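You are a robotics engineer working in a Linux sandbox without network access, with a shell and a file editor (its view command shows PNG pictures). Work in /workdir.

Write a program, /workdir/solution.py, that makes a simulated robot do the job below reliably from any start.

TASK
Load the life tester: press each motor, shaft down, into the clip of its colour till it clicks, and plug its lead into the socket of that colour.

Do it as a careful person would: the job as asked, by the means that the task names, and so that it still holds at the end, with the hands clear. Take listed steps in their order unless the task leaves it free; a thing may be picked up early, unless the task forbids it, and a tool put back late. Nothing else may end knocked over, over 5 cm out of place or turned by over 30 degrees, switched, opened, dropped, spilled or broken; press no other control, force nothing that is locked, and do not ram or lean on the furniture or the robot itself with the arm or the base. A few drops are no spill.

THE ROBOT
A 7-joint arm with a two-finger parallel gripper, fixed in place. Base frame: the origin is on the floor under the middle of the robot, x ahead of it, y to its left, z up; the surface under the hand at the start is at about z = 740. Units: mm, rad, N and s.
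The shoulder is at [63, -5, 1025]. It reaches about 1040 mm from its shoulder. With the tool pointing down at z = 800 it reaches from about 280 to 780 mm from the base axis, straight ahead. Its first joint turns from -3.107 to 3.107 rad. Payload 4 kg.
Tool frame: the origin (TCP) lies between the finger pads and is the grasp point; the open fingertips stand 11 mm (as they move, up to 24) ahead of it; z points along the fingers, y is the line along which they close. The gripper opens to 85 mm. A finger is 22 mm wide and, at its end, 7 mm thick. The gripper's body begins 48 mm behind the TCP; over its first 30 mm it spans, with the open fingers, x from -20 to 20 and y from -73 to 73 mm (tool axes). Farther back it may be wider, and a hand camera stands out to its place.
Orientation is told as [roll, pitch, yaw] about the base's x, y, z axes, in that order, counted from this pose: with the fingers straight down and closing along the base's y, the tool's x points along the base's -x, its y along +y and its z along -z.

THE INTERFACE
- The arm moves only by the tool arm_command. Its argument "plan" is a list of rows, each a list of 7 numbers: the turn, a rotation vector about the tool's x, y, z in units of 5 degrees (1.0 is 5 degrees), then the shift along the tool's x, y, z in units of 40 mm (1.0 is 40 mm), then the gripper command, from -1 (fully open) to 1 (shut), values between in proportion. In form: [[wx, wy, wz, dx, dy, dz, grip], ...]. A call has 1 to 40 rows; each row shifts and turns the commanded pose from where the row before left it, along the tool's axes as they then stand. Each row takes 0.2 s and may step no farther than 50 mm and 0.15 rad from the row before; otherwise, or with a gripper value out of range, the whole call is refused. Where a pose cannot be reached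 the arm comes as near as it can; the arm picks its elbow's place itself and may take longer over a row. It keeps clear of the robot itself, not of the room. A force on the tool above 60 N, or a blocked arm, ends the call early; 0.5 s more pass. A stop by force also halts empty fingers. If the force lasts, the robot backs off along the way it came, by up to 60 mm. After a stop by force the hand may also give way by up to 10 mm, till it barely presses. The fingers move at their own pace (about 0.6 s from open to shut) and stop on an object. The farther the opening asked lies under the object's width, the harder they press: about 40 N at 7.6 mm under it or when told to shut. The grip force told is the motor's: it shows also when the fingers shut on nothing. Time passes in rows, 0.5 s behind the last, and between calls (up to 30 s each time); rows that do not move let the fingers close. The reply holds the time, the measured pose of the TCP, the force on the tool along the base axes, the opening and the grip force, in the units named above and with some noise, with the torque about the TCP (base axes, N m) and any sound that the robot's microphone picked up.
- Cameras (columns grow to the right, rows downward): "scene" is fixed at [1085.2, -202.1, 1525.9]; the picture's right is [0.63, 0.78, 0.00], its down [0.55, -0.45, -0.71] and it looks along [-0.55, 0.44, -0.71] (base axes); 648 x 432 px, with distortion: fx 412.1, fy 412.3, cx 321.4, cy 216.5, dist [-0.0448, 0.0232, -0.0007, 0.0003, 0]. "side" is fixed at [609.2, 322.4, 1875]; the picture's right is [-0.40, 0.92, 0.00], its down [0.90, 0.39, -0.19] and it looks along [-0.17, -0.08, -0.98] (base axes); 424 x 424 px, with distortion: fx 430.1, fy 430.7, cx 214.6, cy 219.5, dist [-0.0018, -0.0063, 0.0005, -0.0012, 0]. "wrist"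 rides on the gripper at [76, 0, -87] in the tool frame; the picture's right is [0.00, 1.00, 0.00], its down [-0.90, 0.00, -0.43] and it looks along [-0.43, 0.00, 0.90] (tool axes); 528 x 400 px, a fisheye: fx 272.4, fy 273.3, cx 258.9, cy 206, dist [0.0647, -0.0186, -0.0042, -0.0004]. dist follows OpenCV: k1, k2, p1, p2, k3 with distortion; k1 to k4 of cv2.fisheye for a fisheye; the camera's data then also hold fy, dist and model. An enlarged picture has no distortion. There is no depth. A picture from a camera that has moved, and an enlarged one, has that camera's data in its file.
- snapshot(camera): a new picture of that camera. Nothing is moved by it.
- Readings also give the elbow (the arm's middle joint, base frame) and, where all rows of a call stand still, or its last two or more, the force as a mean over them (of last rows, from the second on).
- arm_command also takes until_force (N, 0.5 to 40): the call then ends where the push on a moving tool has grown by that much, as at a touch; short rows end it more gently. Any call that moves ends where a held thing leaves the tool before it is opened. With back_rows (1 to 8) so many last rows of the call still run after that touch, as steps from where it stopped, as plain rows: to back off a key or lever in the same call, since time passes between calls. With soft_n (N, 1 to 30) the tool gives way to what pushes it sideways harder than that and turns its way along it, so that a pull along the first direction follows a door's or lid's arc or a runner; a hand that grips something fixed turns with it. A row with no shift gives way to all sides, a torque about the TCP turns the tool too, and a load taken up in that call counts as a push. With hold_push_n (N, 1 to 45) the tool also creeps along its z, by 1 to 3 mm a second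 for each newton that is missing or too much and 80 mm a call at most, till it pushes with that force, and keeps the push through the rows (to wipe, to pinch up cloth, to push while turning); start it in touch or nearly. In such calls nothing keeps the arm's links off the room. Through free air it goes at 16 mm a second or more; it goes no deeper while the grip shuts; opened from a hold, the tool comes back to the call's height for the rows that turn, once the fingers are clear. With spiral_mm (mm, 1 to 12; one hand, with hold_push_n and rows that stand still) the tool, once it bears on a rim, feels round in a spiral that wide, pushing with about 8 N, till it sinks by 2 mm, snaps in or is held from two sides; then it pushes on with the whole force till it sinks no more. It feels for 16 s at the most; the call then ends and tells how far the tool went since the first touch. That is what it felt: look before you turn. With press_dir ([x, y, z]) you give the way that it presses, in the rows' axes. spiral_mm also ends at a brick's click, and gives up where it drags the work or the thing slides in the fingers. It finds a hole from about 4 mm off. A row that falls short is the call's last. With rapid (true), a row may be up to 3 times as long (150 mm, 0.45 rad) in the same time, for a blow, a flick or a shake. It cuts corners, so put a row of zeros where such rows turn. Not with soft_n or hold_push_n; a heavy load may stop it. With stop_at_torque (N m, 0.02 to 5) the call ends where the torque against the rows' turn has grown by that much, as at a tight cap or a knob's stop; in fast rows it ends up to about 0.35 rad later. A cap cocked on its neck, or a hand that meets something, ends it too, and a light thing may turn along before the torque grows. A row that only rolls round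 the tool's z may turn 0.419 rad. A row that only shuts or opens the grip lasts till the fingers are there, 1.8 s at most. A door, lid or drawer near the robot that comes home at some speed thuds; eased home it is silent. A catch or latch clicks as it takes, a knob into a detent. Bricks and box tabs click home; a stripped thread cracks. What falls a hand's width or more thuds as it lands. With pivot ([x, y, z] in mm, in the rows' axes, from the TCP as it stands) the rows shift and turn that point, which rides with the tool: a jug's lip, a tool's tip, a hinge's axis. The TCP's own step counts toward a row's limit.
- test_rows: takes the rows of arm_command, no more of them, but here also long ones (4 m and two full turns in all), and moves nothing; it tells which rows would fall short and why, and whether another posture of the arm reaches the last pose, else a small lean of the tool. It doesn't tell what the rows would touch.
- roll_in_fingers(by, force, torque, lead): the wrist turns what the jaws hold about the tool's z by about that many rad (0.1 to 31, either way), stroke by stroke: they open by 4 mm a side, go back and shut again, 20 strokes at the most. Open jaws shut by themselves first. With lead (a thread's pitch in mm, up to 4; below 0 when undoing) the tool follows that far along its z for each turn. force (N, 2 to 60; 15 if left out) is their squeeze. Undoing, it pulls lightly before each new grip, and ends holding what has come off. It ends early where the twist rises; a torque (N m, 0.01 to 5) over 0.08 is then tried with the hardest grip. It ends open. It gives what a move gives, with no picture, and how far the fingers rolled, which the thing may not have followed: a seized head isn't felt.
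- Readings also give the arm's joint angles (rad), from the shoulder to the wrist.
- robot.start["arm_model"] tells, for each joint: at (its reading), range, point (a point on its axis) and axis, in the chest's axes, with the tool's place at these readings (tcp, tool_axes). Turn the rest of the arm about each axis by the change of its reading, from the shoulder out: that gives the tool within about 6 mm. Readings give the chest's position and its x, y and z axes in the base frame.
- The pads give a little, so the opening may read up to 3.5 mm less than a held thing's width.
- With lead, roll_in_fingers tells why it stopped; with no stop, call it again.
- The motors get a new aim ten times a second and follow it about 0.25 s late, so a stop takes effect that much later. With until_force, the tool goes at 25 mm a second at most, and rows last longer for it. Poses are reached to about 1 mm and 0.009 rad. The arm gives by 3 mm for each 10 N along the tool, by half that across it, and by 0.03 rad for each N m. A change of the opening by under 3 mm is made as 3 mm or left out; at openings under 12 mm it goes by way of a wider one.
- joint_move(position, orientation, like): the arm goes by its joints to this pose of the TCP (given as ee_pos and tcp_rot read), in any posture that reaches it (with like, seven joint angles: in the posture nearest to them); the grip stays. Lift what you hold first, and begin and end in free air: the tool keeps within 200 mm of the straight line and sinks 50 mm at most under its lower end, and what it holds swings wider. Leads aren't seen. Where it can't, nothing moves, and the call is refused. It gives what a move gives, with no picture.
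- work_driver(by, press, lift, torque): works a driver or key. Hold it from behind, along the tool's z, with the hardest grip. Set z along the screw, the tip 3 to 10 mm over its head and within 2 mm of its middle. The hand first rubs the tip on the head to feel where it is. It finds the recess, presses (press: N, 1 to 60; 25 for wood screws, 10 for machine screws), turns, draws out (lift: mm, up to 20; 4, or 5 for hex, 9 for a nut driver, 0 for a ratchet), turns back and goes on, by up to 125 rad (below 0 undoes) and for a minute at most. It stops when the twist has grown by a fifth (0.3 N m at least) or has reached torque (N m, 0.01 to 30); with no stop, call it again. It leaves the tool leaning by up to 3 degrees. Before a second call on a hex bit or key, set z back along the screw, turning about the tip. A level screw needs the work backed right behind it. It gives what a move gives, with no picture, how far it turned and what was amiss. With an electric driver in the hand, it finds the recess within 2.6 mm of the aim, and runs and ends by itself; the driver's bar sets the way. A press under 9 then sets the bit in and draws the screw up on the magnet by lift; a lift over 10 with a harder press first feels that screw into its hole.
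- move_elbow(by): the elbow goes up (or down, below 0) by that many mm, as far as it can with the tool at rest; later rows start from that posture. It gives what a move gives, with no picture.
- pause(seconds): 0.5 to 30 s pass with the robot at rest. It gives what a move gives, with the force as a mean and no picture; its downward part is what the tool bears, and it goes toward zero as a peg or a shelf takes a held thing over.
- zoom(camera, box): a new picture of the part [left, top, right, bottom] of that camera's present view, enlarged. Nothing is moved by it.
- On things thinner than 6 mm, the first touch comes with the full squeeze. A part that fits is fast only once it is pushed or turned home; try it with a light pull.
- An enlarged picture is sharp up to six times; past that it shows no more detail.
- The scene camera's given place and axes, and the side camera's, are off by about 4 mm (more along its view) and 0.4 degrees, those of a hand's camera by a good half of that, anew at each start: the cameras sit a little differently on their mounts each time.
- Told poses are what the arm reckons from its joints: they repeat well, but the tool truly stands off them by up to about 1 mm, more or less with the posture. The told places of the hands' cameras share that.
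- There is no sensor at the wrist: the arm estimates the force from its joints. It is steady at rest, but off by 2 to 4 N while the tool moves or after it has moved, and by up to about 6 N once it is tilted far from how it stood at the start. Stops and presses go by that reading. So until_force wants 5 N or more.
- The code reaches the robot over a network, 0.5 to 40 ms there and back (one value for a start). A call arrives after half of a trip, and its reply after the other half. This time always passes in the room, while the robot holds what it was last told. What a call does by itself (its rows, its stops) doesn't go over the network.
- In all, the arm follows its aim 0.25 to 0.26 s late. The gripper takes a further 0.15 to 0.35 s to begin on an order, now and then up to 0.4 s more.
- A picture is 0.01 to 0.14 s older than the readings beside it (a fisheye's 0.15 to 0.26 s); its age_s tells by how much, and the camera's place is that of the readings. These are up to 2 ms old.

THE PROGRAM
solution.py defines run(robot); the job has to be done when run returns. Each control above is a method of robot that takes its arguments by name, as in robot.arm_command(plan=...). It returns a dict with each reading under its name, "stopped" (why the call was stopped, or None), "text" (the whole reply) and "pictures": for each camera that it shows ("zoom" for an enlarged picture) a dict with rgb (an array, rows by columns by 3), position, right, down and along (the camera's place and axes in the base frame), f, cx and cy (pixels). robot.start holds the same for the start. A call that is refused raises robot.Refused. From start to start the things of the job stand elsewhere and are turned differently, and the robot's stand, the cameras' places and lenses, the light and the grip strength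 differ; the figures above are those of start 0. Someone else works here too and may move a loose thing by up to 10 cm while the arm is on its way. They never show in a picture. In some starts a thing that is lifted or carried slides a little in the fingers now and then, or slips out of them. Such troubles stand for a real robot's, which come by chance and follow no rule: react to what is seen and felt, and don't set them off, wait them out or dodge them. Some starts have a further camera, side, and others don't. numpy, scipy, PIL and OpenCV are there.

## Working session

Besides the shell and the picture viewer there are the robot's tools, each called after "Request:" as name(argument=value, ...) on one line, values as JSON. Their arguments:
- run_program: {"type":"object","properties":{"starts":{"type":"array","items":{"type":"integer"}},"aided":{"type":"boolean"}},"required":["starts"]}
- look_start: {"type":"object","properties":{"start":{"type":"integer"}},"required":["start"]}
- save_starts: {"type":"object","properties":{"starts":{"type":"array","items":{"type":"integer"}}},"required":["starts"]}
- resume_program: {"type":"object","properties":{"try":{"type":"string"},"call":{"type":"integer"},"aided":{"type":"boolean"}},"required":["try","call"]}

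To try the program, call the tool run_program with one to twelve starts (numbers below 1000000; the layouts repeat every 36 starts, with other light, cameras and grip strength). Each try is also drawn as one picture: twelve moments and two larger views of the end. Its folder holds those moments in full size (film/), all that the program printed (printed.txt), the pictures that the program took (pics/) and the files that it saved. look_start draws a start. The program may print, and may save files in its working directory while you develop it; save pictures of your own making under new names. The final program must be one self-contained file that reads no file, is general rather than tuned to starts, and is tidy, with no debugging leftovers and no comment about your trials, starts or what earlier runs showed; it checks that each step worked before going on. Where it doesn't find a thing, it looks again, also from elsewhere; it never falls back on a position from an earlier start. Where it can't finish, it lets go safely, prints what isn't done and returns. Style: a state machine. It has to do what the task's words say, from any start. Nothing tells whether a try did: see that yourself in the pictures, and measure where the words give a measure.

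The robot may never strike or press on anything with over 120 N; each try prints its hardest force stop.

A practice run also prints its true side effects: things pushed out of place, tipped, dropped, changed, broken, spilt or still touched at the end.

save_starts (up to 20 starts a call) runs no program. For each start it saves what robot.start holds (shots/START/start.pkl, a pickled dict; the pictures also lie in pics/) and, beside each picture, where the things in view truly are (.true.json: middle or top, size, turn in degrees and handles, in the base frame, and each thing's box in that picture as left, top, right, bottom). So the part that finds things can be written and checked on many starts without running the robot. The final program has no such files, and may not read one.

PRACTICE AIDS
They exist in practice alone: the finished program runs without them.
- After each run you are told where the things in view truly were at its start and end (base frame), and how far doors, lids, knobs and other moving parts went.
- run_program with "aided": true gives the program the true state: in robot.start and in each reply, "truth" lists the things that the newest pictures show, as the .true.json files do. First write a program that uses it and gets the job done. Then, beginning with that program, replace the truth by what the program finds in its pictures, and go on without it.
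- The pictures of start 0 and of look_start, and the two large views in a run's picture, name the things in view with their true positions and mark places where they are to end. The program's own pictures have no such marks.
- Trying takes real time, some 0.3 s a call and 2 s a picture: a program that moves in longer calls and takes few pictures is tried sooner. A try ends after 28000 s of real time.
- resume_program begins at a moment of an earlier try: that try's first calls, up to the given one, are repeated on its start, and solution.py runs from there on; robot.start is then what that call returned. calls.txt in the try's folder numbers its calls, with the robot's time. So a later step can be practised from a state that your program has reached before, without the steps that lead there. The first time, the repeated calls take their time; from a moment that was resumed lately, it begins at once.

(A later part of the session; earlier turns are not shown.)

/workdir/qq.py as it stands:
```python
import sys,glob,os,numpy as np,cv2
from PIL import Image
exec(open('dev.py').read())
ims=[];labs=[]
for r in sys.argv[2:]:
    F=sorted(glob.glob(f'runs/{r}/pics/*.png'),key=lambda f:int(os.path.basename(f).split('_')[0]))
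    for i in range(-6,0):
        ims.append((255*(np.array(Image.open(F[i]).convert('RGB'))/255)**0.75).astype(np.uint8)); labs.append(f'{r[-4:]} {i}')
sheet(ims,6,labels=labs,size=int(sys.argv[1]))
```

Request:
run_program(starts=[1036,1037,1038,1039,1040,1041,1042,1043,1044,1045], aided=false)

```text
start 1036: the program ran to its end; ended at 1164 s after 506 calls; force stops 0; side effects: none; picture: runs/052_start1036/film.png
truly, at the start (base frame, mm): motor lead middle [363.0, -50.0, 744.0]; red test motor middle [271.0, -102.0, 752.0], turned 35.0 degrees; red-banded plug middle [456.0, 28.0, 746.0], turned -86.0 degrees; motor lead middle [701.0, -465.0, 755.0]; yellow test motor middle [743.0, -451.0, 752.0], turned 63.0 degrees; yellow-banded plug middle [662.0, -425.0, 746.0], turned -83.0 degrees; motor lead middle [370.0, -37.0, 757.0]; green test motor middle [411.0, -51.0, 752.0], turned -29.0 degrees; green-banded plug middle [439.0, -29.0, 746.0], turned -102.0 degrees; motor lead middle [468.0, -609.0, 744.0]; blue test motor middle [414.0, -618.0, 752.0], turned -17.0 degrees; blue-banded plug middle [587.0, -609.0, 746.0], turned -107.0 degrees; motor lead middle [583.0, 130.0, 745.0]; orange test motor middle [641.0, 148.0, 752.0], turned 160.0 degrees; orange-banded plug middle [614.0, 79.0, 746.0], turned -129.0 degrees; motor lead middle [545.0, -463.0, 745.0]
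truly, at the end (base frame, mm): motor lead middle [483.0, -87.0, 807.0]; red test motor middle [550.0, -95.0, 810.0], turned -20.0 degrees; red-banded plug middle [503.0, -95.0, 767.0], turned -90.0 degrees; motor lead middle [508.0, -132.0, 794.0]; yellow test motor middle [550.0, -157.0, 810.0], turned -56.0 degrees; yellow-banded plug middle [503.0, -157.0, 767.0], turned 90.0 degrees; motor lead middle [490.0, -231.0, 825.0]; green test motor middle [550.0, -219.0, 810.0], turned -9.0 degrees; green-banded plug middle [503.0, -219.0, 767.0], turned -90.0 degrees; motor lead middle [498.0, -297.0, 792.0]; blue test motor middle [550.0, -281.0, 810.0], turned 6.0 degrees; blue-banded plug middle [503.0, -281.0, 767.0], turned 90.0 degrees; motor lead middle [507.0, -361.0, 800.0]; orange test motor middle [550.0, -343.0, 810.0], turned 11.0 degrees; orange-banded plug middle [503.0, -343.0, 767.0], turned -90.0 degrees; motor lead middle [505.0, -416.0, 804.0]
Yellow: it slipped out of the fingers.

start 1037: the program ran to its end; ended at 1392 s after 599 calls; force stops 0; side effects: none; picture: runs/052_start1037/film.png
truly, at the start (base frame, mm): motor lead middle [558.0, 97.0, 747.0]; red test motor middle [472.0, 126.0, 752.0], turned -91.0 degrees; red-banded plug middle [636.0, 129.0, 746.0], turned -92.0 degrees; motor lead middle [448.0, -238.0, 745.0]; yellow test motor middle [425.0, -111.0, 752.0], turned 165.0 degrees; yellow-banded plug middle [509.0, -338.0, 746.0], turned -101.0 degrees; motor lead middle [514.0, 67.0, 749.0]; green test motor middle [458.0, 62.0, 752.0], turned -56.0 degrees; green-banded plug middle [636.0, 68.0, 746.0], turned -79.0 degrees; motor lead middle [517.0, -538.0, 745.0]; blue test motor middle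 [457.0, -556.0, 752.0], turned 69.0 degrees; blue-banded plug middle [637.0, -558.0, 746.0], turned -117.0 degrees; motor lead middle [281.0, 16.0, 711.0]; orange test motor middle [366.0, 27.0, 752.0], turned 148.0 degrees; orange-banded plug middle [252.0, 21.0, 606.0], turned -164.0 degrees; motor lead middle [689.0, -459.0, 749.0]
truly, at the end (base frame, mm): motor lead middle [565.0, -32.0, 797.0]; red test motor middle [600.0, -45.0, 810.0], turned 10.0 degrees; red-banded plug middle [552.0, -45.0, 768.0], turned -90.0 degrees; motor lead middle [553.0, -88.0, 788.0]; yellow test motor middle [600.0, -107.0, 810.0], turned 8.0 degrees; yellow-banded plug middle [553.0, -107.0, 767.0], turned -90.0 degrees; motor lead middle [552.0, -181.0, 794.0]; green test motor middle [600.0, -169.0, 810.0], turned 51.0 degrees; green-banded plug middle [553.0, -169.0, 767.0], turned 90.0 degrees; motor lead middle [551.0, -260.0, 799.0]; blue test motor middle [600.0, -231.0, 810.0], turned 34.0 degrees; blue-banded plug middle [553.0, -231.0, 767.0], turned 90.0 degrees; motor lead middle [557.0, -318.0, 798.0]; orange test motor middle [600.0, -293.0, 810.0], turned -34.0 degrees; orange-banded plug middle [553.0, -293.0, 767.0], turned -90.0 degrees; motor lead middle [562.0, -365.0, 806.0]
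Blue: the carry was given up.
Blue: the grip didn't take.
Red: the plug isn't flush in its socket.
The red plug is in its socket, but doesn't sit flush.

start 1038: the program ran to its end; ended at 1442 s after 639 calls; force stops 0; side effects: none; picture: runs/052_start1038/film.png
truly, at the start (base frame, mm): motor lead middle [346.0, 524.0, 744.0]; red test motor middle [311.0, 483.0, 752.0], turned 8.0 degrees; red-banded plug middle [430.0, 612.0, 746.0], turned -47.0 degrees; motor lead middle [781.0, 53.0, 760.0]; yellow test motor middle [837.0, 58.0, 752.0], turned 10.0 degrees; yellow-banded plug middle [762.0, 124.0, 746.0], turned -15.0 degrees; motor lead middle [491.0, 425.0, 745.0]; green test motor middle [553.0, 320.0, 752.0], turned -106.0 degrees; green-banded plug middle [491.0, 543.0, 746.0], turned -38.0 degrees; motor lead middle [855.0, 43.0, 750.0]; blue test motor middle [801.0, 8.0, 752.0], turned -22.0 degrees; blue-banded plug middle [918.0, 124.0, 746.0], turned -41.0 degrees; motor lead middle [399.0, 419.0, 748.0]; orange test motor middle [433.0, 425.0, 752.0], turned 87.0 degrees; orange-banded plug middle [349.0, 482.0, 746.0], turned -51.0 degrees; motor lead middle [803.0, 89.0, 752.0]
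truly, at the end (base frame, mm): motor lead middle [506.0, 415.0, 801.0]; red test motor middle [527.0, 463.0, 810.0], turned 51.0 degrees; red-banded plug middle [494.0, 430.0, 766.0], turned 135.0 degrees; motor lead middle [559.0, 363.0, 798.0]; yellow test motor middle [571.0, 419.0, 810.0], turned -120.0 degrees; yellow-banded plug middle [538.0, 386.0, 767.0], turned 135.0 degrees; motor lead middle [593.0, 322.0, 794.0]; green test motor middle [615.0, 375.0, 810.0], turned 28.0 degrees; green-banded plug middle [582.0, 342.0, 767.0], turned -45.0 degrees; motor lead middle [644.0, 291.0, 808.0]; blue test motor middle [658.0, 331.0, 810.0], turned 17.0 degrees; blue-banded plug middle [626.0, 299.0, 767.0], turned -45.0 degrees; motor lead middle [660.0, 271.0, 794.0]; orange test motor middle [702.0, 288.0, 810.0], turned 14.0 degrees; orange-banded plug middle [669.0, 255.0, 767.0], turned 135.0 degrees; motor lead middle [727.0, 204.0, 790.0]
Black: it slipped out of the fingers.
Black: the carry was given up.
Black: it slipped out of the fingers.
Black: it had to be moved aside again.

start 1039: the program ran to its end; ended at 1294 s after 518 calls; force stops 0; side effects: none; picture: runs/052_start1039/film.png
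truly, at the start (base frame, mm): motor lead middle [489.0, 115.0, 753.0]; red test motor middle [420.0, 135.0, 752.0], turned 115.0 degrees; red-banded plug middle [587.0, 129.0, 746.0], turned -90.0 degrees; motor lead middle [467.0, -436.0, 743.0]; yellow test motor middle [414.0, -433.0, 752.0], turned 16.0 degrees; yellow-banded plug middle [586.0, -441.0, 746.0], turned -92.0 degrees; motor lead middle [423.0, 24.0, 747.0]; green test motor middle [434.0, 57.0, 753.0], turned 30.0 degrees; green-banded plug middle [417.0, -40.0, 746.0], turned -112.0 degrees; motor lead middle [489.0, -548.0, 751.0]; blue test motor middle [422.0, -561.0, 752.0], turned -74.0 degrees; blue-banded plug middle [587.0, -559.0, 746.0], turned -112.0 degrees; motor lead middle [442.0, 189.0, 743.0]; orange test motor middle [458.0, 184.0, 754.0], turned 107.0 degrees; orange-banded plug middle [481.0, 141.0, 746.0], turned -67.0 degrees; motor lead middle [506.0, -408.0, 744.0]
truly, at the end (base frame, mm): motor lead middle [514.0, -51.0, 802.0]; red test motor middle [550.0, -45.0, 810.0], turned -1.0 degrees; red-banded plug middle [503.0, -45.0, 767.0], turned -90.0 degrees; motor lead middle [522.0, -132.0, 798.0]; yellow test motor middle [550.0, -107.0, 810.0], turned 59.0 degrees; yellow-banded plug middle [503.0, -107.0, 767.0], turned -90.0 degrees; motor lead middle [511.0, -191.0, 805.0]; green test motor middle [550.0, -169.0, 810.0], turned -51.0 degrees; green-banded plug middle [503.0, -169.0, 767.0], turned 90.0 degrees; motor lead middle [508.0, -242.0, 819.0]; blue test motor middle [550.0, -231.0, 810.0], turned 39.0 degrees; blue-banded plug middle [503.0, -231.0, 767.0], turned -90.0 degrees; motor lead middle [513.0, -289.0, 808.0]; orange test motor middle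 [550.0, -293.0, 810.0], turned 35.0 degrees; orange-banded plug middle [503.0, -293.0, 767.0], turned 90.0 degrees; motor lead middle [509.0, -367.0, 794.0]
Black: the grip didn't take.

start 1040: the program ran to its end; ended at 1138 s after 485 calls; force stops 0; side effects: none; picture: runs/052_start1040/film.png
truly, at the start (base frame, mm): motor lead middle [483.0, 486.0, 747.0]; red test motor middle [417.0, 487.0, 752.0], turned -4.0 degrees; red-banded plug middle [587.0, 479.0, 746.0], turned -94.0 degrees; motor lead middle [357.0, 35.0, 743.0]; yellow test motor middle [362.0, 122.0, 752.0], turned 47.0 degrees; yellow-banded plug middle [391.0, -78.0, 746.0], turned -112.0 degrees; motor lead middle [530.0, 359.0, 753.0]; green test motor middle [445.0, 320.0, 752.0], turned -146.0 degrees; green-banded plug middle [624.0, 434.0, 746.0], turned -64.0 degrees; motor lead middle [502.0, -23.0, 748.0]; blue test motor middle [574.0, -80.0, 752.0], turned -54.0 degrees; blue-banded plug middle [434.0, 76.0, 747.0], turned 101.0 degrees; motor lead middle [464.0, 537.0, 744.0]; orange test motor middle [468.0, 563.0, 752.0], turned -117.0 degrees; orange-banded plug middle [473.0, 442.0, 746.0], turned -127.0 degrees; motor lead middle [660.0, -150.0, 745.0]
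truly, at the end (base frame, mm): motor lead middle [517.0, 334.0, 796.0]; red test motor middle [550.0, 305.0, 810.0], turned -31.0 degrees; red-banded plug middle [503.0, 305.0, 767.0], turned -90.0 degrees; motor lead middle [493.0, 260.0, 808.0]; yellow test motor middle [550.0, 243.0, 810.0], turned 11.0 degrees; yellow-banded plug middle [503.0, 243.0, 767.0], turned 90.0 degrees; motor lead middle [503.0, 200.0, 796.0]; green test motor middle [550.0, 181.0, 810.0], turned 102.0 degrees; green-banded plug middle [503.0, 181.0, 767.0], turned 90.0 degrees; motor lead middle [503.0, 145.0, 798.0]; blue test motor middle [550.0, 119.0, 810.0], turned -34.0 degrees; blue-banded plug middle [503.0, 119.0, 767.0], turned -90.0 degrees; motor lead middle [508.0, 86.0, 801.0]; orange test motor middle [550.0, 57.0, 810.0], turned -56.0 degrees; orange-banded plug middle [503.0, 57.0, 767.0], turned 90.0 degrees; motor lead middle [504.0, -22.0, 798.0]
Red: it slipped out of the fingers.

start 1041: the program ran to its end; ended at 1206 s after 526 calls; force stops 0; side effects: none; picture: runs/052_start1041/film.png
truly, at the start (base frame, mm): motor lead middle [761.0, -42.0, 745.0]; red test motor middle [703.0, -16.0, 752.0], turned 11.0 degrees; red-banded plug middle [827.0, -145.0, 746.0], turned -162.0 degrees; motor lead middle [251.0, -452.0, 746.0]; yellow test motor middle [182.0, -553.0, 752.0], turned -172.0 degrees; yellow-banded plug middle [345.0, -394.0, 746.0], turned -124.0 degrees; motor lead middle [694.0, -117.0, 743.0]; green test motor middle [657.0, -74.0, 753.0], turned -40.0 degrees; green-banded plug middle [780.0, -192.0, 746.0], turned -104.0 degrees; motor lead middle [433.0, -661.0, 752.0]; blue test motor middle [440.0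, -694.0, 752.0], turned 7.0 degrees; blue-banded plug middle [471.0, -612.0, 746.0], turned -142.0 degrees; motor lead middle [795.0, -7.0, 745.0]; orange test motor middle [746.0, 26.0, 752.0], turned 5.0 degrees; orange-banded plug middle [866.0, -105.0, 746.0], turned -129.0 degrees; motor lead middle [307.0, -500.0, 748.0]
truly, at the end (base frame, mm): motor lead middle [661.0, -194.0, 810.0]; red test motor middle [675.0, -244.0, 810.0], turned -69.0 degrees; red-banded plug middle [643.0, -211.0, 767.0], turned -135.0 degrees; motor lead middle [588.0, -273.0, 789.0]; yellow test motor middle [632.0, -288.0, 810.0], turned -60.0 degrees; yellow-banded plug middle [599.0, -255.0, 767.0], turned -135.0 degrees; motor lead middle [575.0, -275.0, 804.0]; green test motor middle [588.0, -331.0, 810.0], turned -52.0 degrees; green-banded plug middle [555.0, -298.0, 767.0], turned 45.0 degrees; motor lead middle [531.0, -328.0, 797.0]; blue test motor middle [544.0, -375.0, 810.0], turned -119.0 degrees; blue-banded plug middle [511.0, -342.0, 767.0], turned 45.0 degrees; motor lead middle [481.0, -371.0, 791.0]; orange test motor middle [500.0, -419.0, 810.0], turned -8.0 degrees; orange-banded plug middle [467.0, -386.0, 767.0], turned -135.0 degrees; motor lead middle [450.0, -406.0, 794.0]
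Blue: it slipped out of the fingers.
Blue: the carry was given up.

start 1042: the program ran to its end; ended at 2097 s after 935 calls; force stops 0; side effects: none; picture: runs/052_start1042/film.png
truly, at the start (base frame, mm): motor lead middle [757.0, 131.0, 751.0]; red test motor middle [777.0, 135.0, 752.0], turned -18.0 degrees; red-banded plug middle [752.0, 146.0, 746.0], turned -96.0 degrees; motor lead middle [572.0, -437.0, 743.0]; yellow test motor middle [517.0, -448.0, 752.0], turned 12.0 degrees; yellow-banded plug middle [687.0, -439.0, 746.0], turned -113.0 degrees; motor lead middle [569.0, 88.0, 745.0]; green test motor middle [510.0, 76.0, 752.0], turned 41.0 degrees; green-banded plug middle [687.0, 69.0, 746.0], turned -93.0 degrees; motor lead middle [603.0, -560.0, 759.0]; blue test motor middle [627.0, -590.0, 752.0], turned -114.0 degrees; blue-banded plug middle [672.0, -552.0, 746.0], turned -98.0 degrees; motor lead middle [589.0, -14.0, 745.0]; orange test motor middle [573.0, -131.0, 752.0], turned -155.0 degrees; orange-banded plug middle [679.0, 53.0, 746.0], turned -91.0 degrees; motor lead middle [595.0, -431.0, 747.0]
truly, at the end (base frame, mm): motor lead middle [595.0, -18.0, 818.0]; red test motor middle [650.0, -45.0, 810.0], turned 38.0 degrees; red-banded plug middle [603.0, -45.0, 767.0], turned -90.0 degrees; motor lead middle [603.0, -122.0, 793.0]; yellow test motor middle [650.0, -107.0, 810.0], turned -14.0 degrees; yellow-banded plug middle [603.0, -107.0, 767.0], turned 90.0 degrees; motor lead middle [601.0, -179.0, 807.0]; green test motor middle [650.0, -169.0, 810.0], turned 19.0 degrees; green-banded plug middle [603.0, -169.0, 767.0], turned -90.0 degrees; motor lead middle [609.0, -231.0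, 820.0]; blue test motor middle [650.0, -231.0, 810.0], turned -21.0 degrees; blue-banded plug middle [603.0, -231.0, 767.0], turned -90.0 degrees; motor lead middle [600.0, -318.0, 787.0]; orange test motor middle [650.0, -293.0, 810.0], turned 42.0 degrees; orange-banded plug middle [603.0, -293.0, 767.0], turned -90.0 degrees; motor lead middle [606.0, -360.0, 794.0]
Blue: the grip didn't take.
Blue: the plug isn't to be seen.
Blue: the plug isn't to be seen.
Blue: the plug isn't to be seen.
Blue: the plug isn't to be seen.
Blue: the plug isn't to be seen.
Blue: the plug isn't to be seen.
Blue: the plug isn't to be seen.
Blue: the plug isn't to be seen.
Blue: the carry was given up.
Red: the grip didn't take.
Red: it had to be moved aside again.
Red: it had to be moved aside again.
Blue: the grip didn't take.
Red: the carry was given up.

start 1043: the program ran to its end; ended at 1317 s after 574 calls; force stops 0; side effects: none; picture: runs/052_start1043/film.png
truly, at the start (base frame, mm): motor lead middle [518.0, 76.0, 743.0]; red test motor middle [461.0, 87.0, 752.0], turned 33.0 degrees; red-banded plug middle [637.0, 76.0, 746.0], turned -62.0 degrees; motor lead middle [520.0, -488.0, 744.0]; yellow test motor middle [465.0, -499.0, 752.0], turned -6.0 degrees; yellow-banded plug middle [637.0, -489.0, 746.0], turned -110.0 degrees; motor lead middle [592.0, -28.0, 759.0]; green test motor middle [673.0, 10.0, 752.0], turned 170.0 degrees; green-banded plug middle [571.0, -14.0, 746.0], turned -62.0 degrees; motor lead middle [502.0, -649.0, 750.0]; blue test motor middle [475.0, -704.0, 752.0], turned -130.0 degrees; blue-banded plug middle [602.0, -685.0, 746.0], turned -115.0 degrees; motor lead middle [588.0, 45.0, 746.0]; orange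 test motor middle [618.0, 28.0, 752.0], turned -137.0 degrees; orange-banded plug middle [600.0, 128.0, 746.0], turned -83.0 degrees; motor lead middle [525.0, -567.0, 751.0]
truly, at the end (base frame, mm): motor lead middle [551.0, -125.0, 790.0]; red test motor middle [600.0, -95.0, 810.0], turned 16.0 degrees; red-banded plug middle [553.0, -95.0, 767.0], turned 90.0 degrees; motor lead middle [549.0, -174.0, 795.0]; yellow test motor middle [600.0, -157.0, 810.0], turned -42.0 degrees; yellow-banded plug middle [553.0, -157.0, 767.0], turned 90.0 degrees; motor lead middle [552.0, -199.0, 788.0]; green test motor middle [600.0, -219.0, 810.0], turned 9.0 degrees; green-banded plug middle [553.0, -219.0, 767.0], turned 90.0 degrees; motor lead middle [550.0, -285.0, 827.0]; blue test motor middle [600.0, -281.0, 810.0], turned -12.0 degrees; blue-banded plug middle [553.0, -281.0, 767.0], turned -90.0 degrees; motor lead middle [559.0, -352.0, 797.0]; orange test motor middle [600.0, -343.0, 810.0], turned 19.0 degrees; orange-banded plug middle [553.0, -343.0, 767.0], turned 90.0 degrees; motor lead middle [567.0, -435.0, 816.0]
Black: the motor isn't to be seen.
Black: it had to be moved aside again.

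start 1044: the program ran to its end; ended at 1170 s after 515 calls; force stops 0; side effects: none; picture: runs/052_start1044/film.png
truly, at the start (base frame, mm): motor lead middle [442.0, 634.0, 749.0]; red test motor middle [443.0, 686.0, 752.0], turned -8.0 degrees; red-banded plug middle [451.0, 565.0, 746.0], turned -43.0 degrees; motor lead middle [726.0, 103.0, 751.0]; yellow test motor middle [683.0, 53.0, 752.0], turned -59.0 degrees; yellow-banded plug middle [796.0, 176.0, 746.0], turned -73.0 degrees; motor lead middle [386.0, 353.0, 745.0]; green test motor middle [394.0, 330.0, 752.0], turned 67.0 degrees; green-banded plug middle [402.0, 451.0, 746.0], turned -23.0 degrees; motor lead middle [801.0, 3.0, 745.0]; blue test motor middle [770.0, -36.0, 752.0], turned 35.0 degrees; blue-banded plug middle [882.0, 89.0, 746.0], turned -46.0 degrees; motor lead middle [272.0, 536.0, 744.0]; orange test motor middle [238.0, 496.0, 752.0], turned 71.0 degrees; orange-banded plug middle [351.0, 619.0, 746.0], turned -51.0 degrees; motor lead middle [773.0, 28.0, 743.0]
truly, at the end (base frame, mm): motor lead middle [467.0, 390.0, 789.0]; red test motor middle [492.0, 428.0, 810.0], turned -3.0 degrees; red-banded plug middle [459.0, 395.0, 767.0], turned 135.0 degrees; motor lead middle [523.0, 352.0, 811.0]; yellow test motor middle [535.0, 384.0, 810.0], turned 84.0 degrees; yellow-banded plug middle [502.0, 351.0, 767.0], turned -45.0 degrees; motor lead middle [565.0, 303.0, 803.0]; green test motor middle [579.0, 340.0, 810.0], turned 10.0 degrees; green-banded plug middle [546.0, 307.0, 767.0], turned 135.0 degrees; motor lead middle [597.0, 247.0, 793.0]; blue test motor middle [623.0, 296.0, 810.0], turned 34.0 degrees; blue-banded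 plug middle [590.0, 263.0, 767.0], turned 135.0 degrees; motor lead middle [642.0, 211.0, 792.0]; orange test motor middle [667.0, 252.0, 810.0], turned 54.0 degrees; orange-banded plug middle [634.0, 219.0, 767.0], turned 135.0 degrees; motor lead middle [704.0, 162.0, 803.0]

start 1045: the program ran to its end; ended at 1059 s after 443 calls; force stops 0; side effects: none; picture: runs/052_start1045/film.png
truly, at the start (base frame, mm): motor lead middle [480.0, 229.0, 747.0]; red test motor middle [472.0, 119.0, 752.0], turned -130.0 degrees; red-banded plug middle [554.0, 310.0, 746.0], turned -94.0 degrees; motor lead middle [673.0, -249.0, 748.0]; yellow test motor middle [743.0, -227.0, 752.0], turned -20.0 degrees; yellow-banded plug middle [707.0, -240.0, 746.0], turned -119.0 degrees; motor lead middle [518.0, 264.0, 744.0]; green test motor middle [465.0, 261.0, 752.0], turned -6.0 degrees; green-banded plug middle [636.0, 268.0, 746.0], turned -84.0 degrees; motor lead middle [519.0, -362.0, 743.0]; blue test motor middle [463.0, -353.0, 752.0], turned 18.0 degrees; blue-banded plug middle [637.0, -364.0, 746.0], turned -67.0 degrees; motor lead middle [513.0, 395.0, 746.0]; orange test motor middle [455.0, 390.0, 752.0], turned 97.0 degrees; orange-banded plug middle [637.0, 388.0, 746.0], turned -87.0 degrees; motor lead middle [513.0, -297.0, 749.0]
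truly, at the end (base frame, mm): motor lead middle [554.0, 182.0, 795.0]; red test motor middle [600.0, 155.0, 810.0], turned -10.0 degrees; red-banded plug middle [553.0, 155.0, 767.0], turned -90.0 degrees; motor lead middle [540.0, 110.0, 804.0]; yellow test motor middle [600.0, 93.0, 810.0], turned -2.0 degrees; yellow-banded plug middle [553.0, 93.0, 767.0], turned 90.0 degrees; motor lead middle [551.0, 60.0, 790.0]; green test motor middle [600.0, 31.0, 810.0], turned 10.0 degrees; green-banded plug middle [553.0, 31.0, 767.0], turned 90.0 degrees; motor lead middle [552.0, -20.0, 794.0]; blue test motor middle [600.0, -31.0, 810.0], turned 30.0 degrees; blue-banded plug middle [553.0, -31.0, 767.0], turned 90.0 degrees; motor lead middle [549.0, -76.0, 783.0]; orange test motor middle [600.0, -93.0, 810.0], turned 39.0 degrees; orange-banded plug middle [553.0, -93.0, 767.0], turned -90.0 degrees; motor lead middle [563.0, -123.0, 798.0]
```

```bash
cd /workdir && cmp solution.py final_v3.py && python qq.py 280 052_start1036 052_start1037 052_start1038 052_start1039 052_start1040 && cp tmp/a.png tmp/b1.png && python qq.py 280 052_start1041 052_start1042 052_start1043 052_start1044 052_start1045 051_start1033 && cp tmp/a.png tmp/b2.png
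```

```text
(no output)
```

```bash
cd /workdir && cmp solution.py final_v3.py && echo same && ls -la tmp/b1.png tmp/b2.png && grep -c -i "dbg\|FORCE(\|TRUTH\|open(" solution.py; cat runs/052_*/printed.txt | grep -c slipped; grep -l slipped runs/052_*/printed.txt
```

```text
same
-rw-r--r-- 1 agent agent 3049873 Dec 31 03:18 tmp/b1.png
-rw-r--r-- 1 agent agent 3781238 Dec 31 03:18 tmp/b2.png
0
5
runs/052_start1036/printed.txt
runs/052_start1038/printed.txt
runs/052_start1040/printed.txt
runs/052_start1041/printed.txt
```

View /workdir/tmp/b1.png

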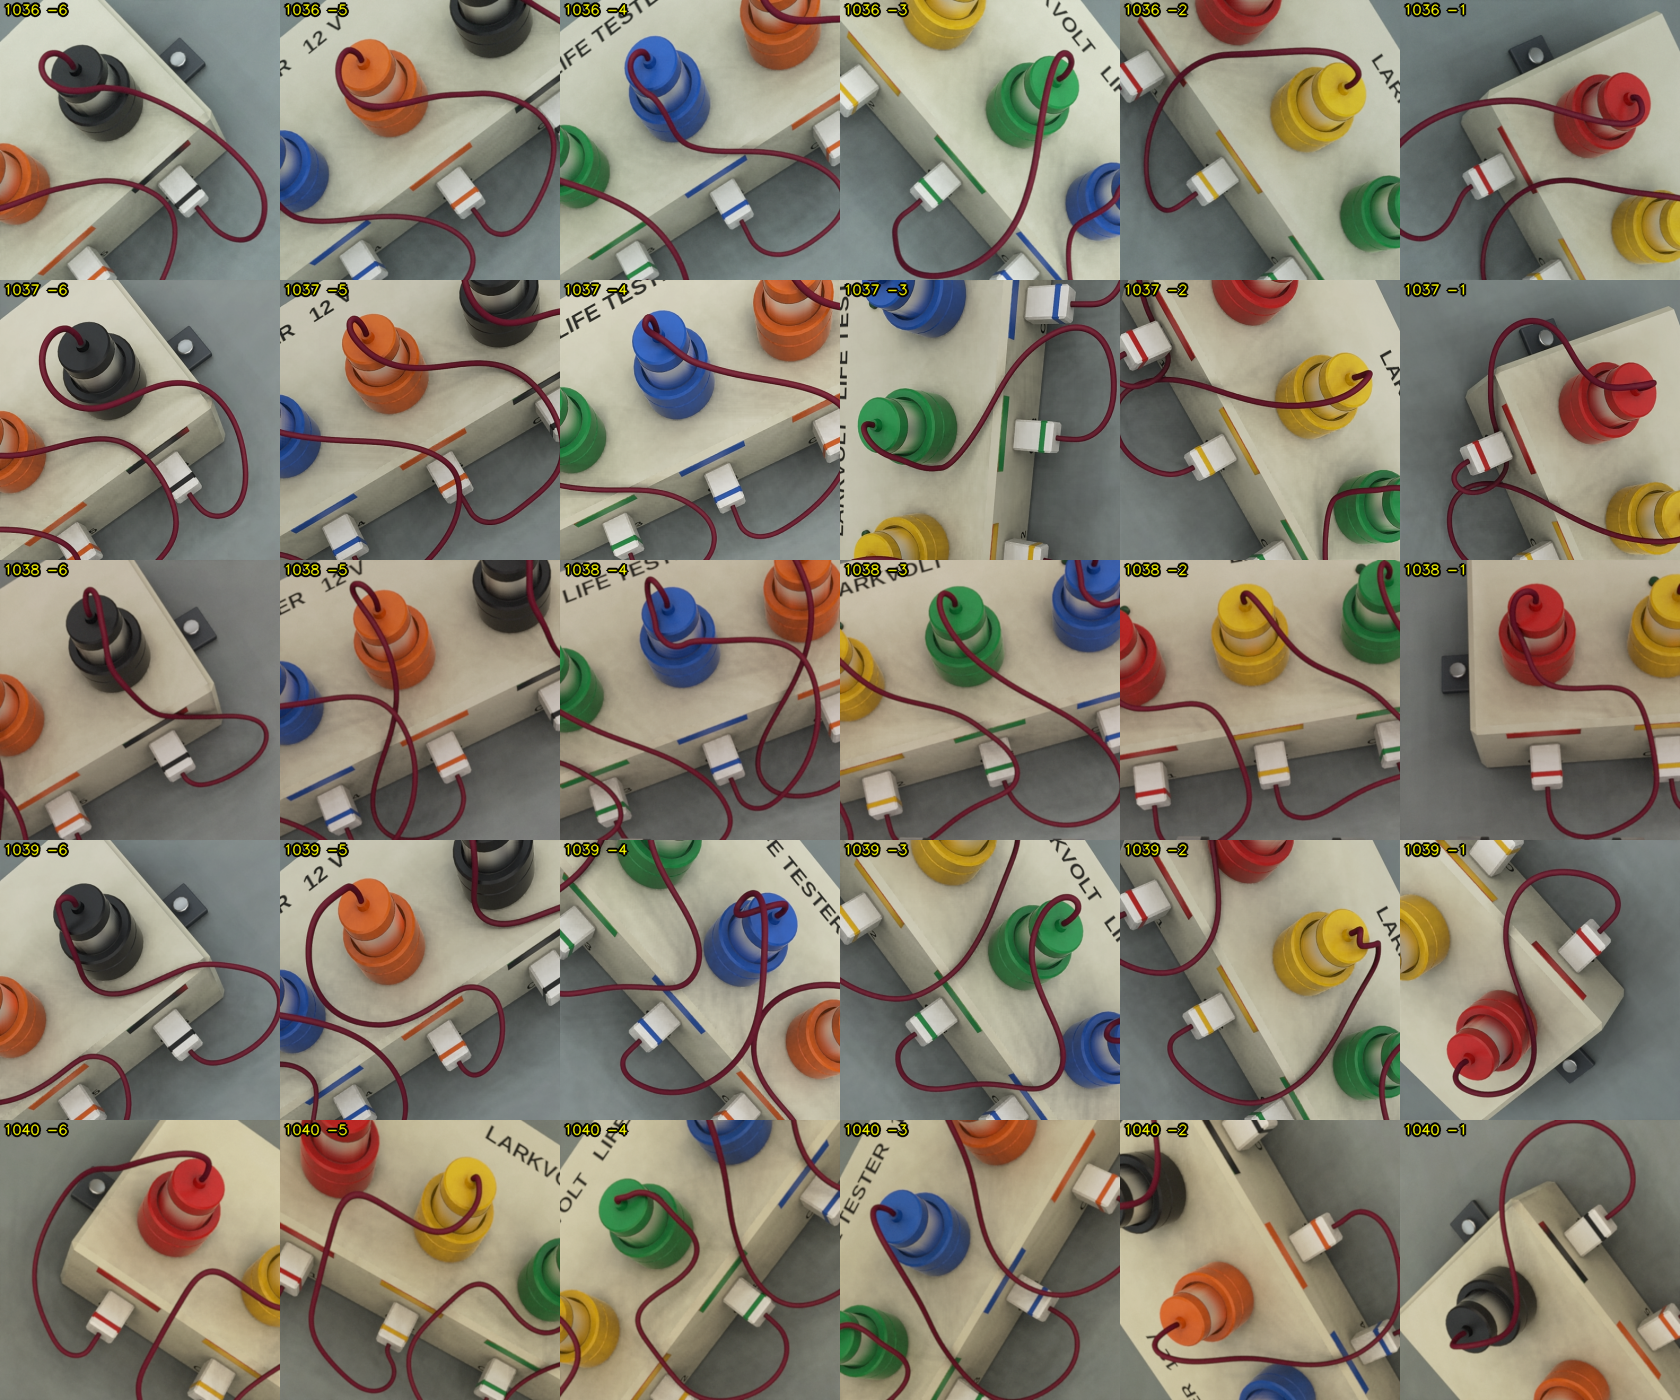

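View /workdir/tmp/b2.png

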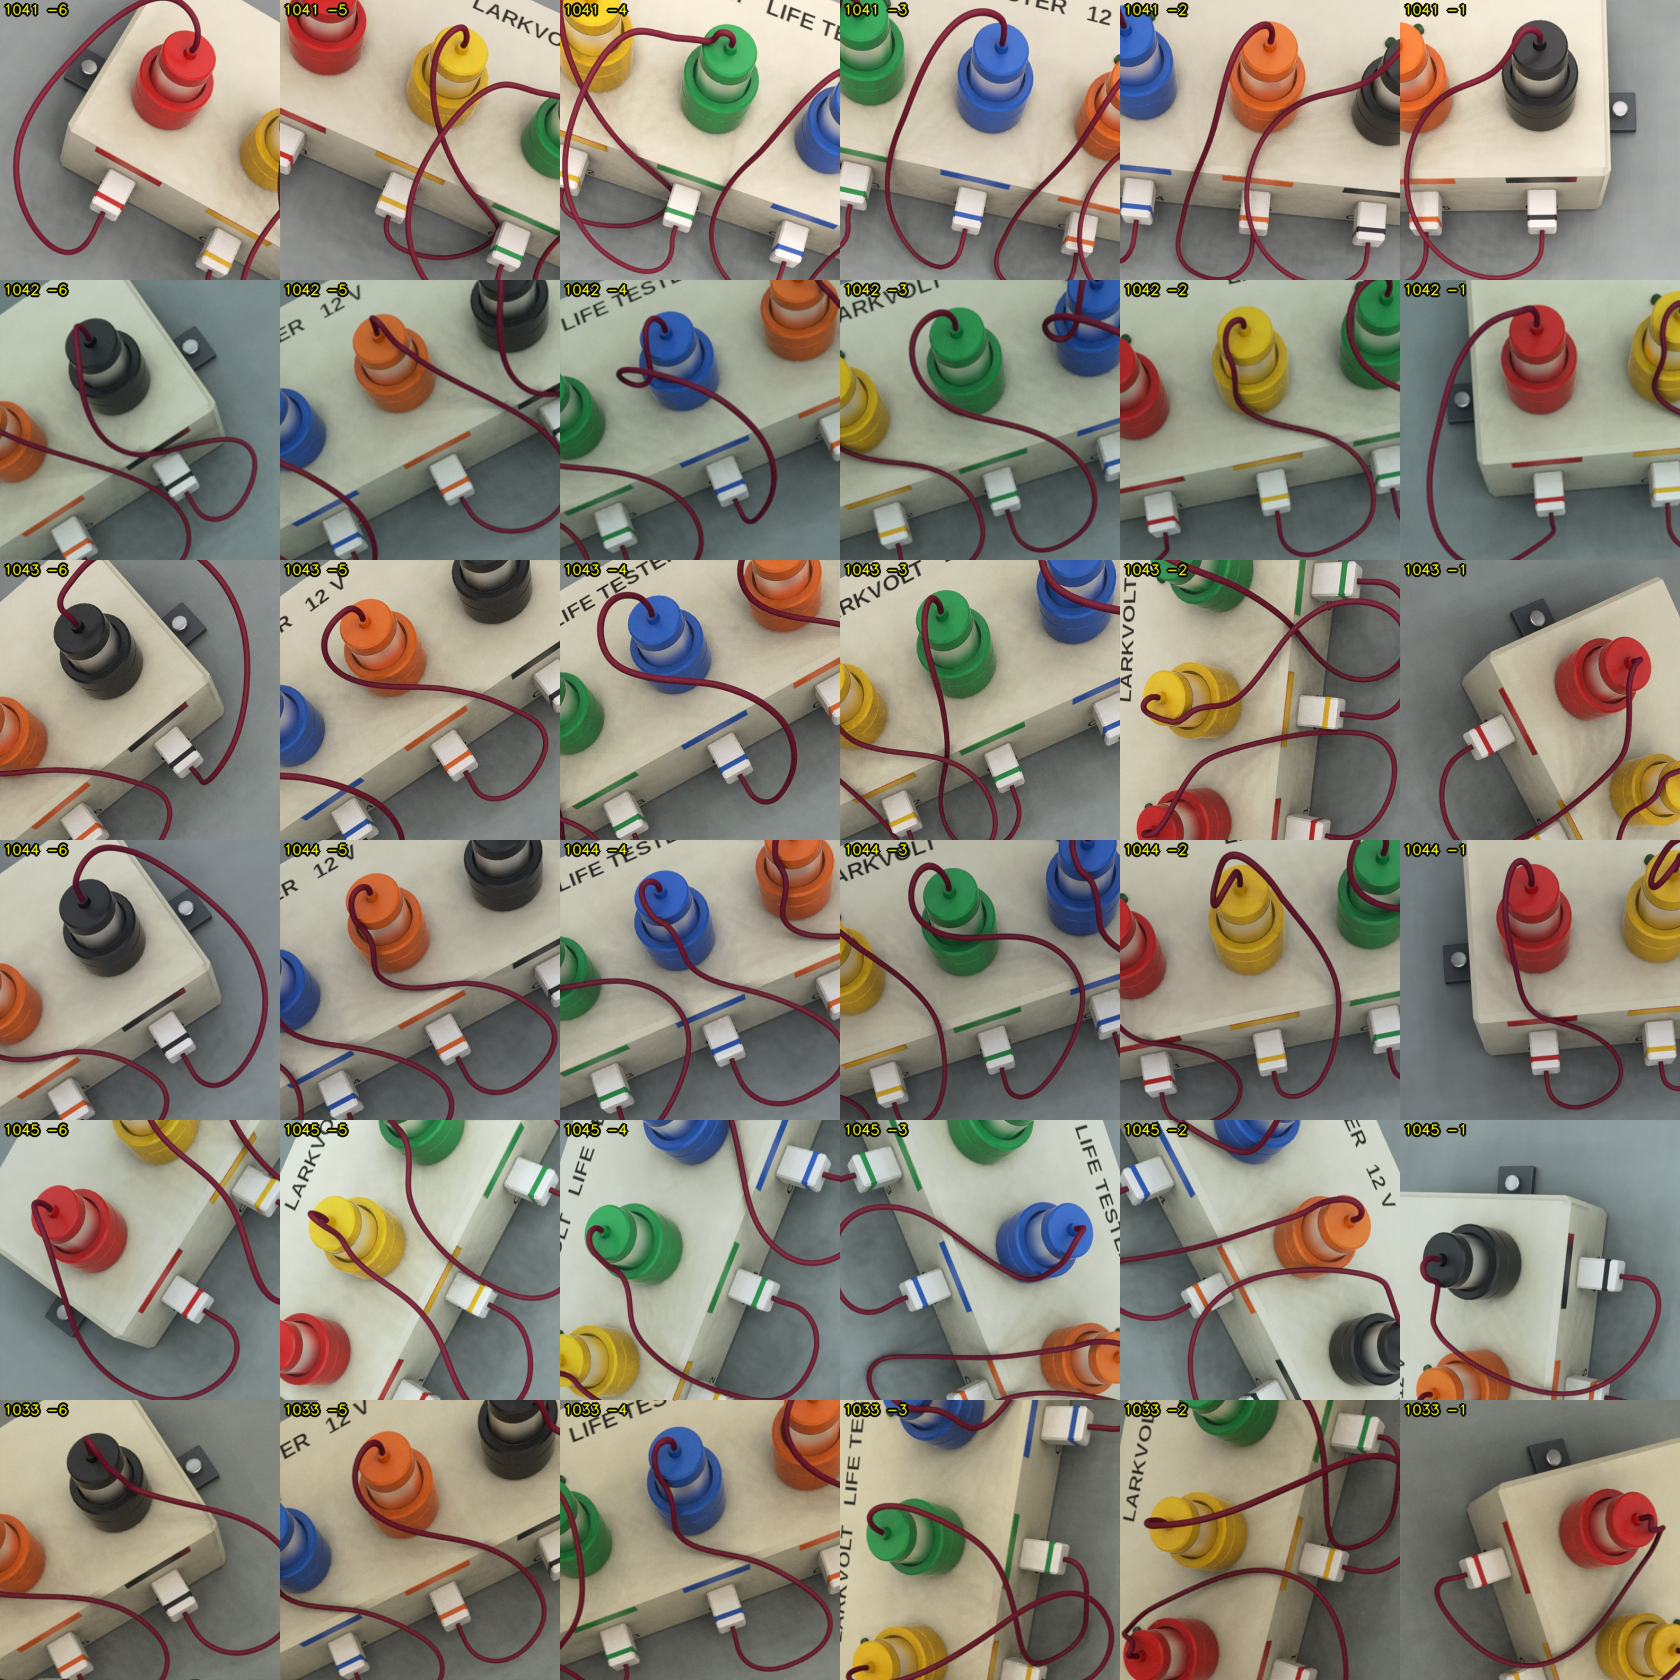

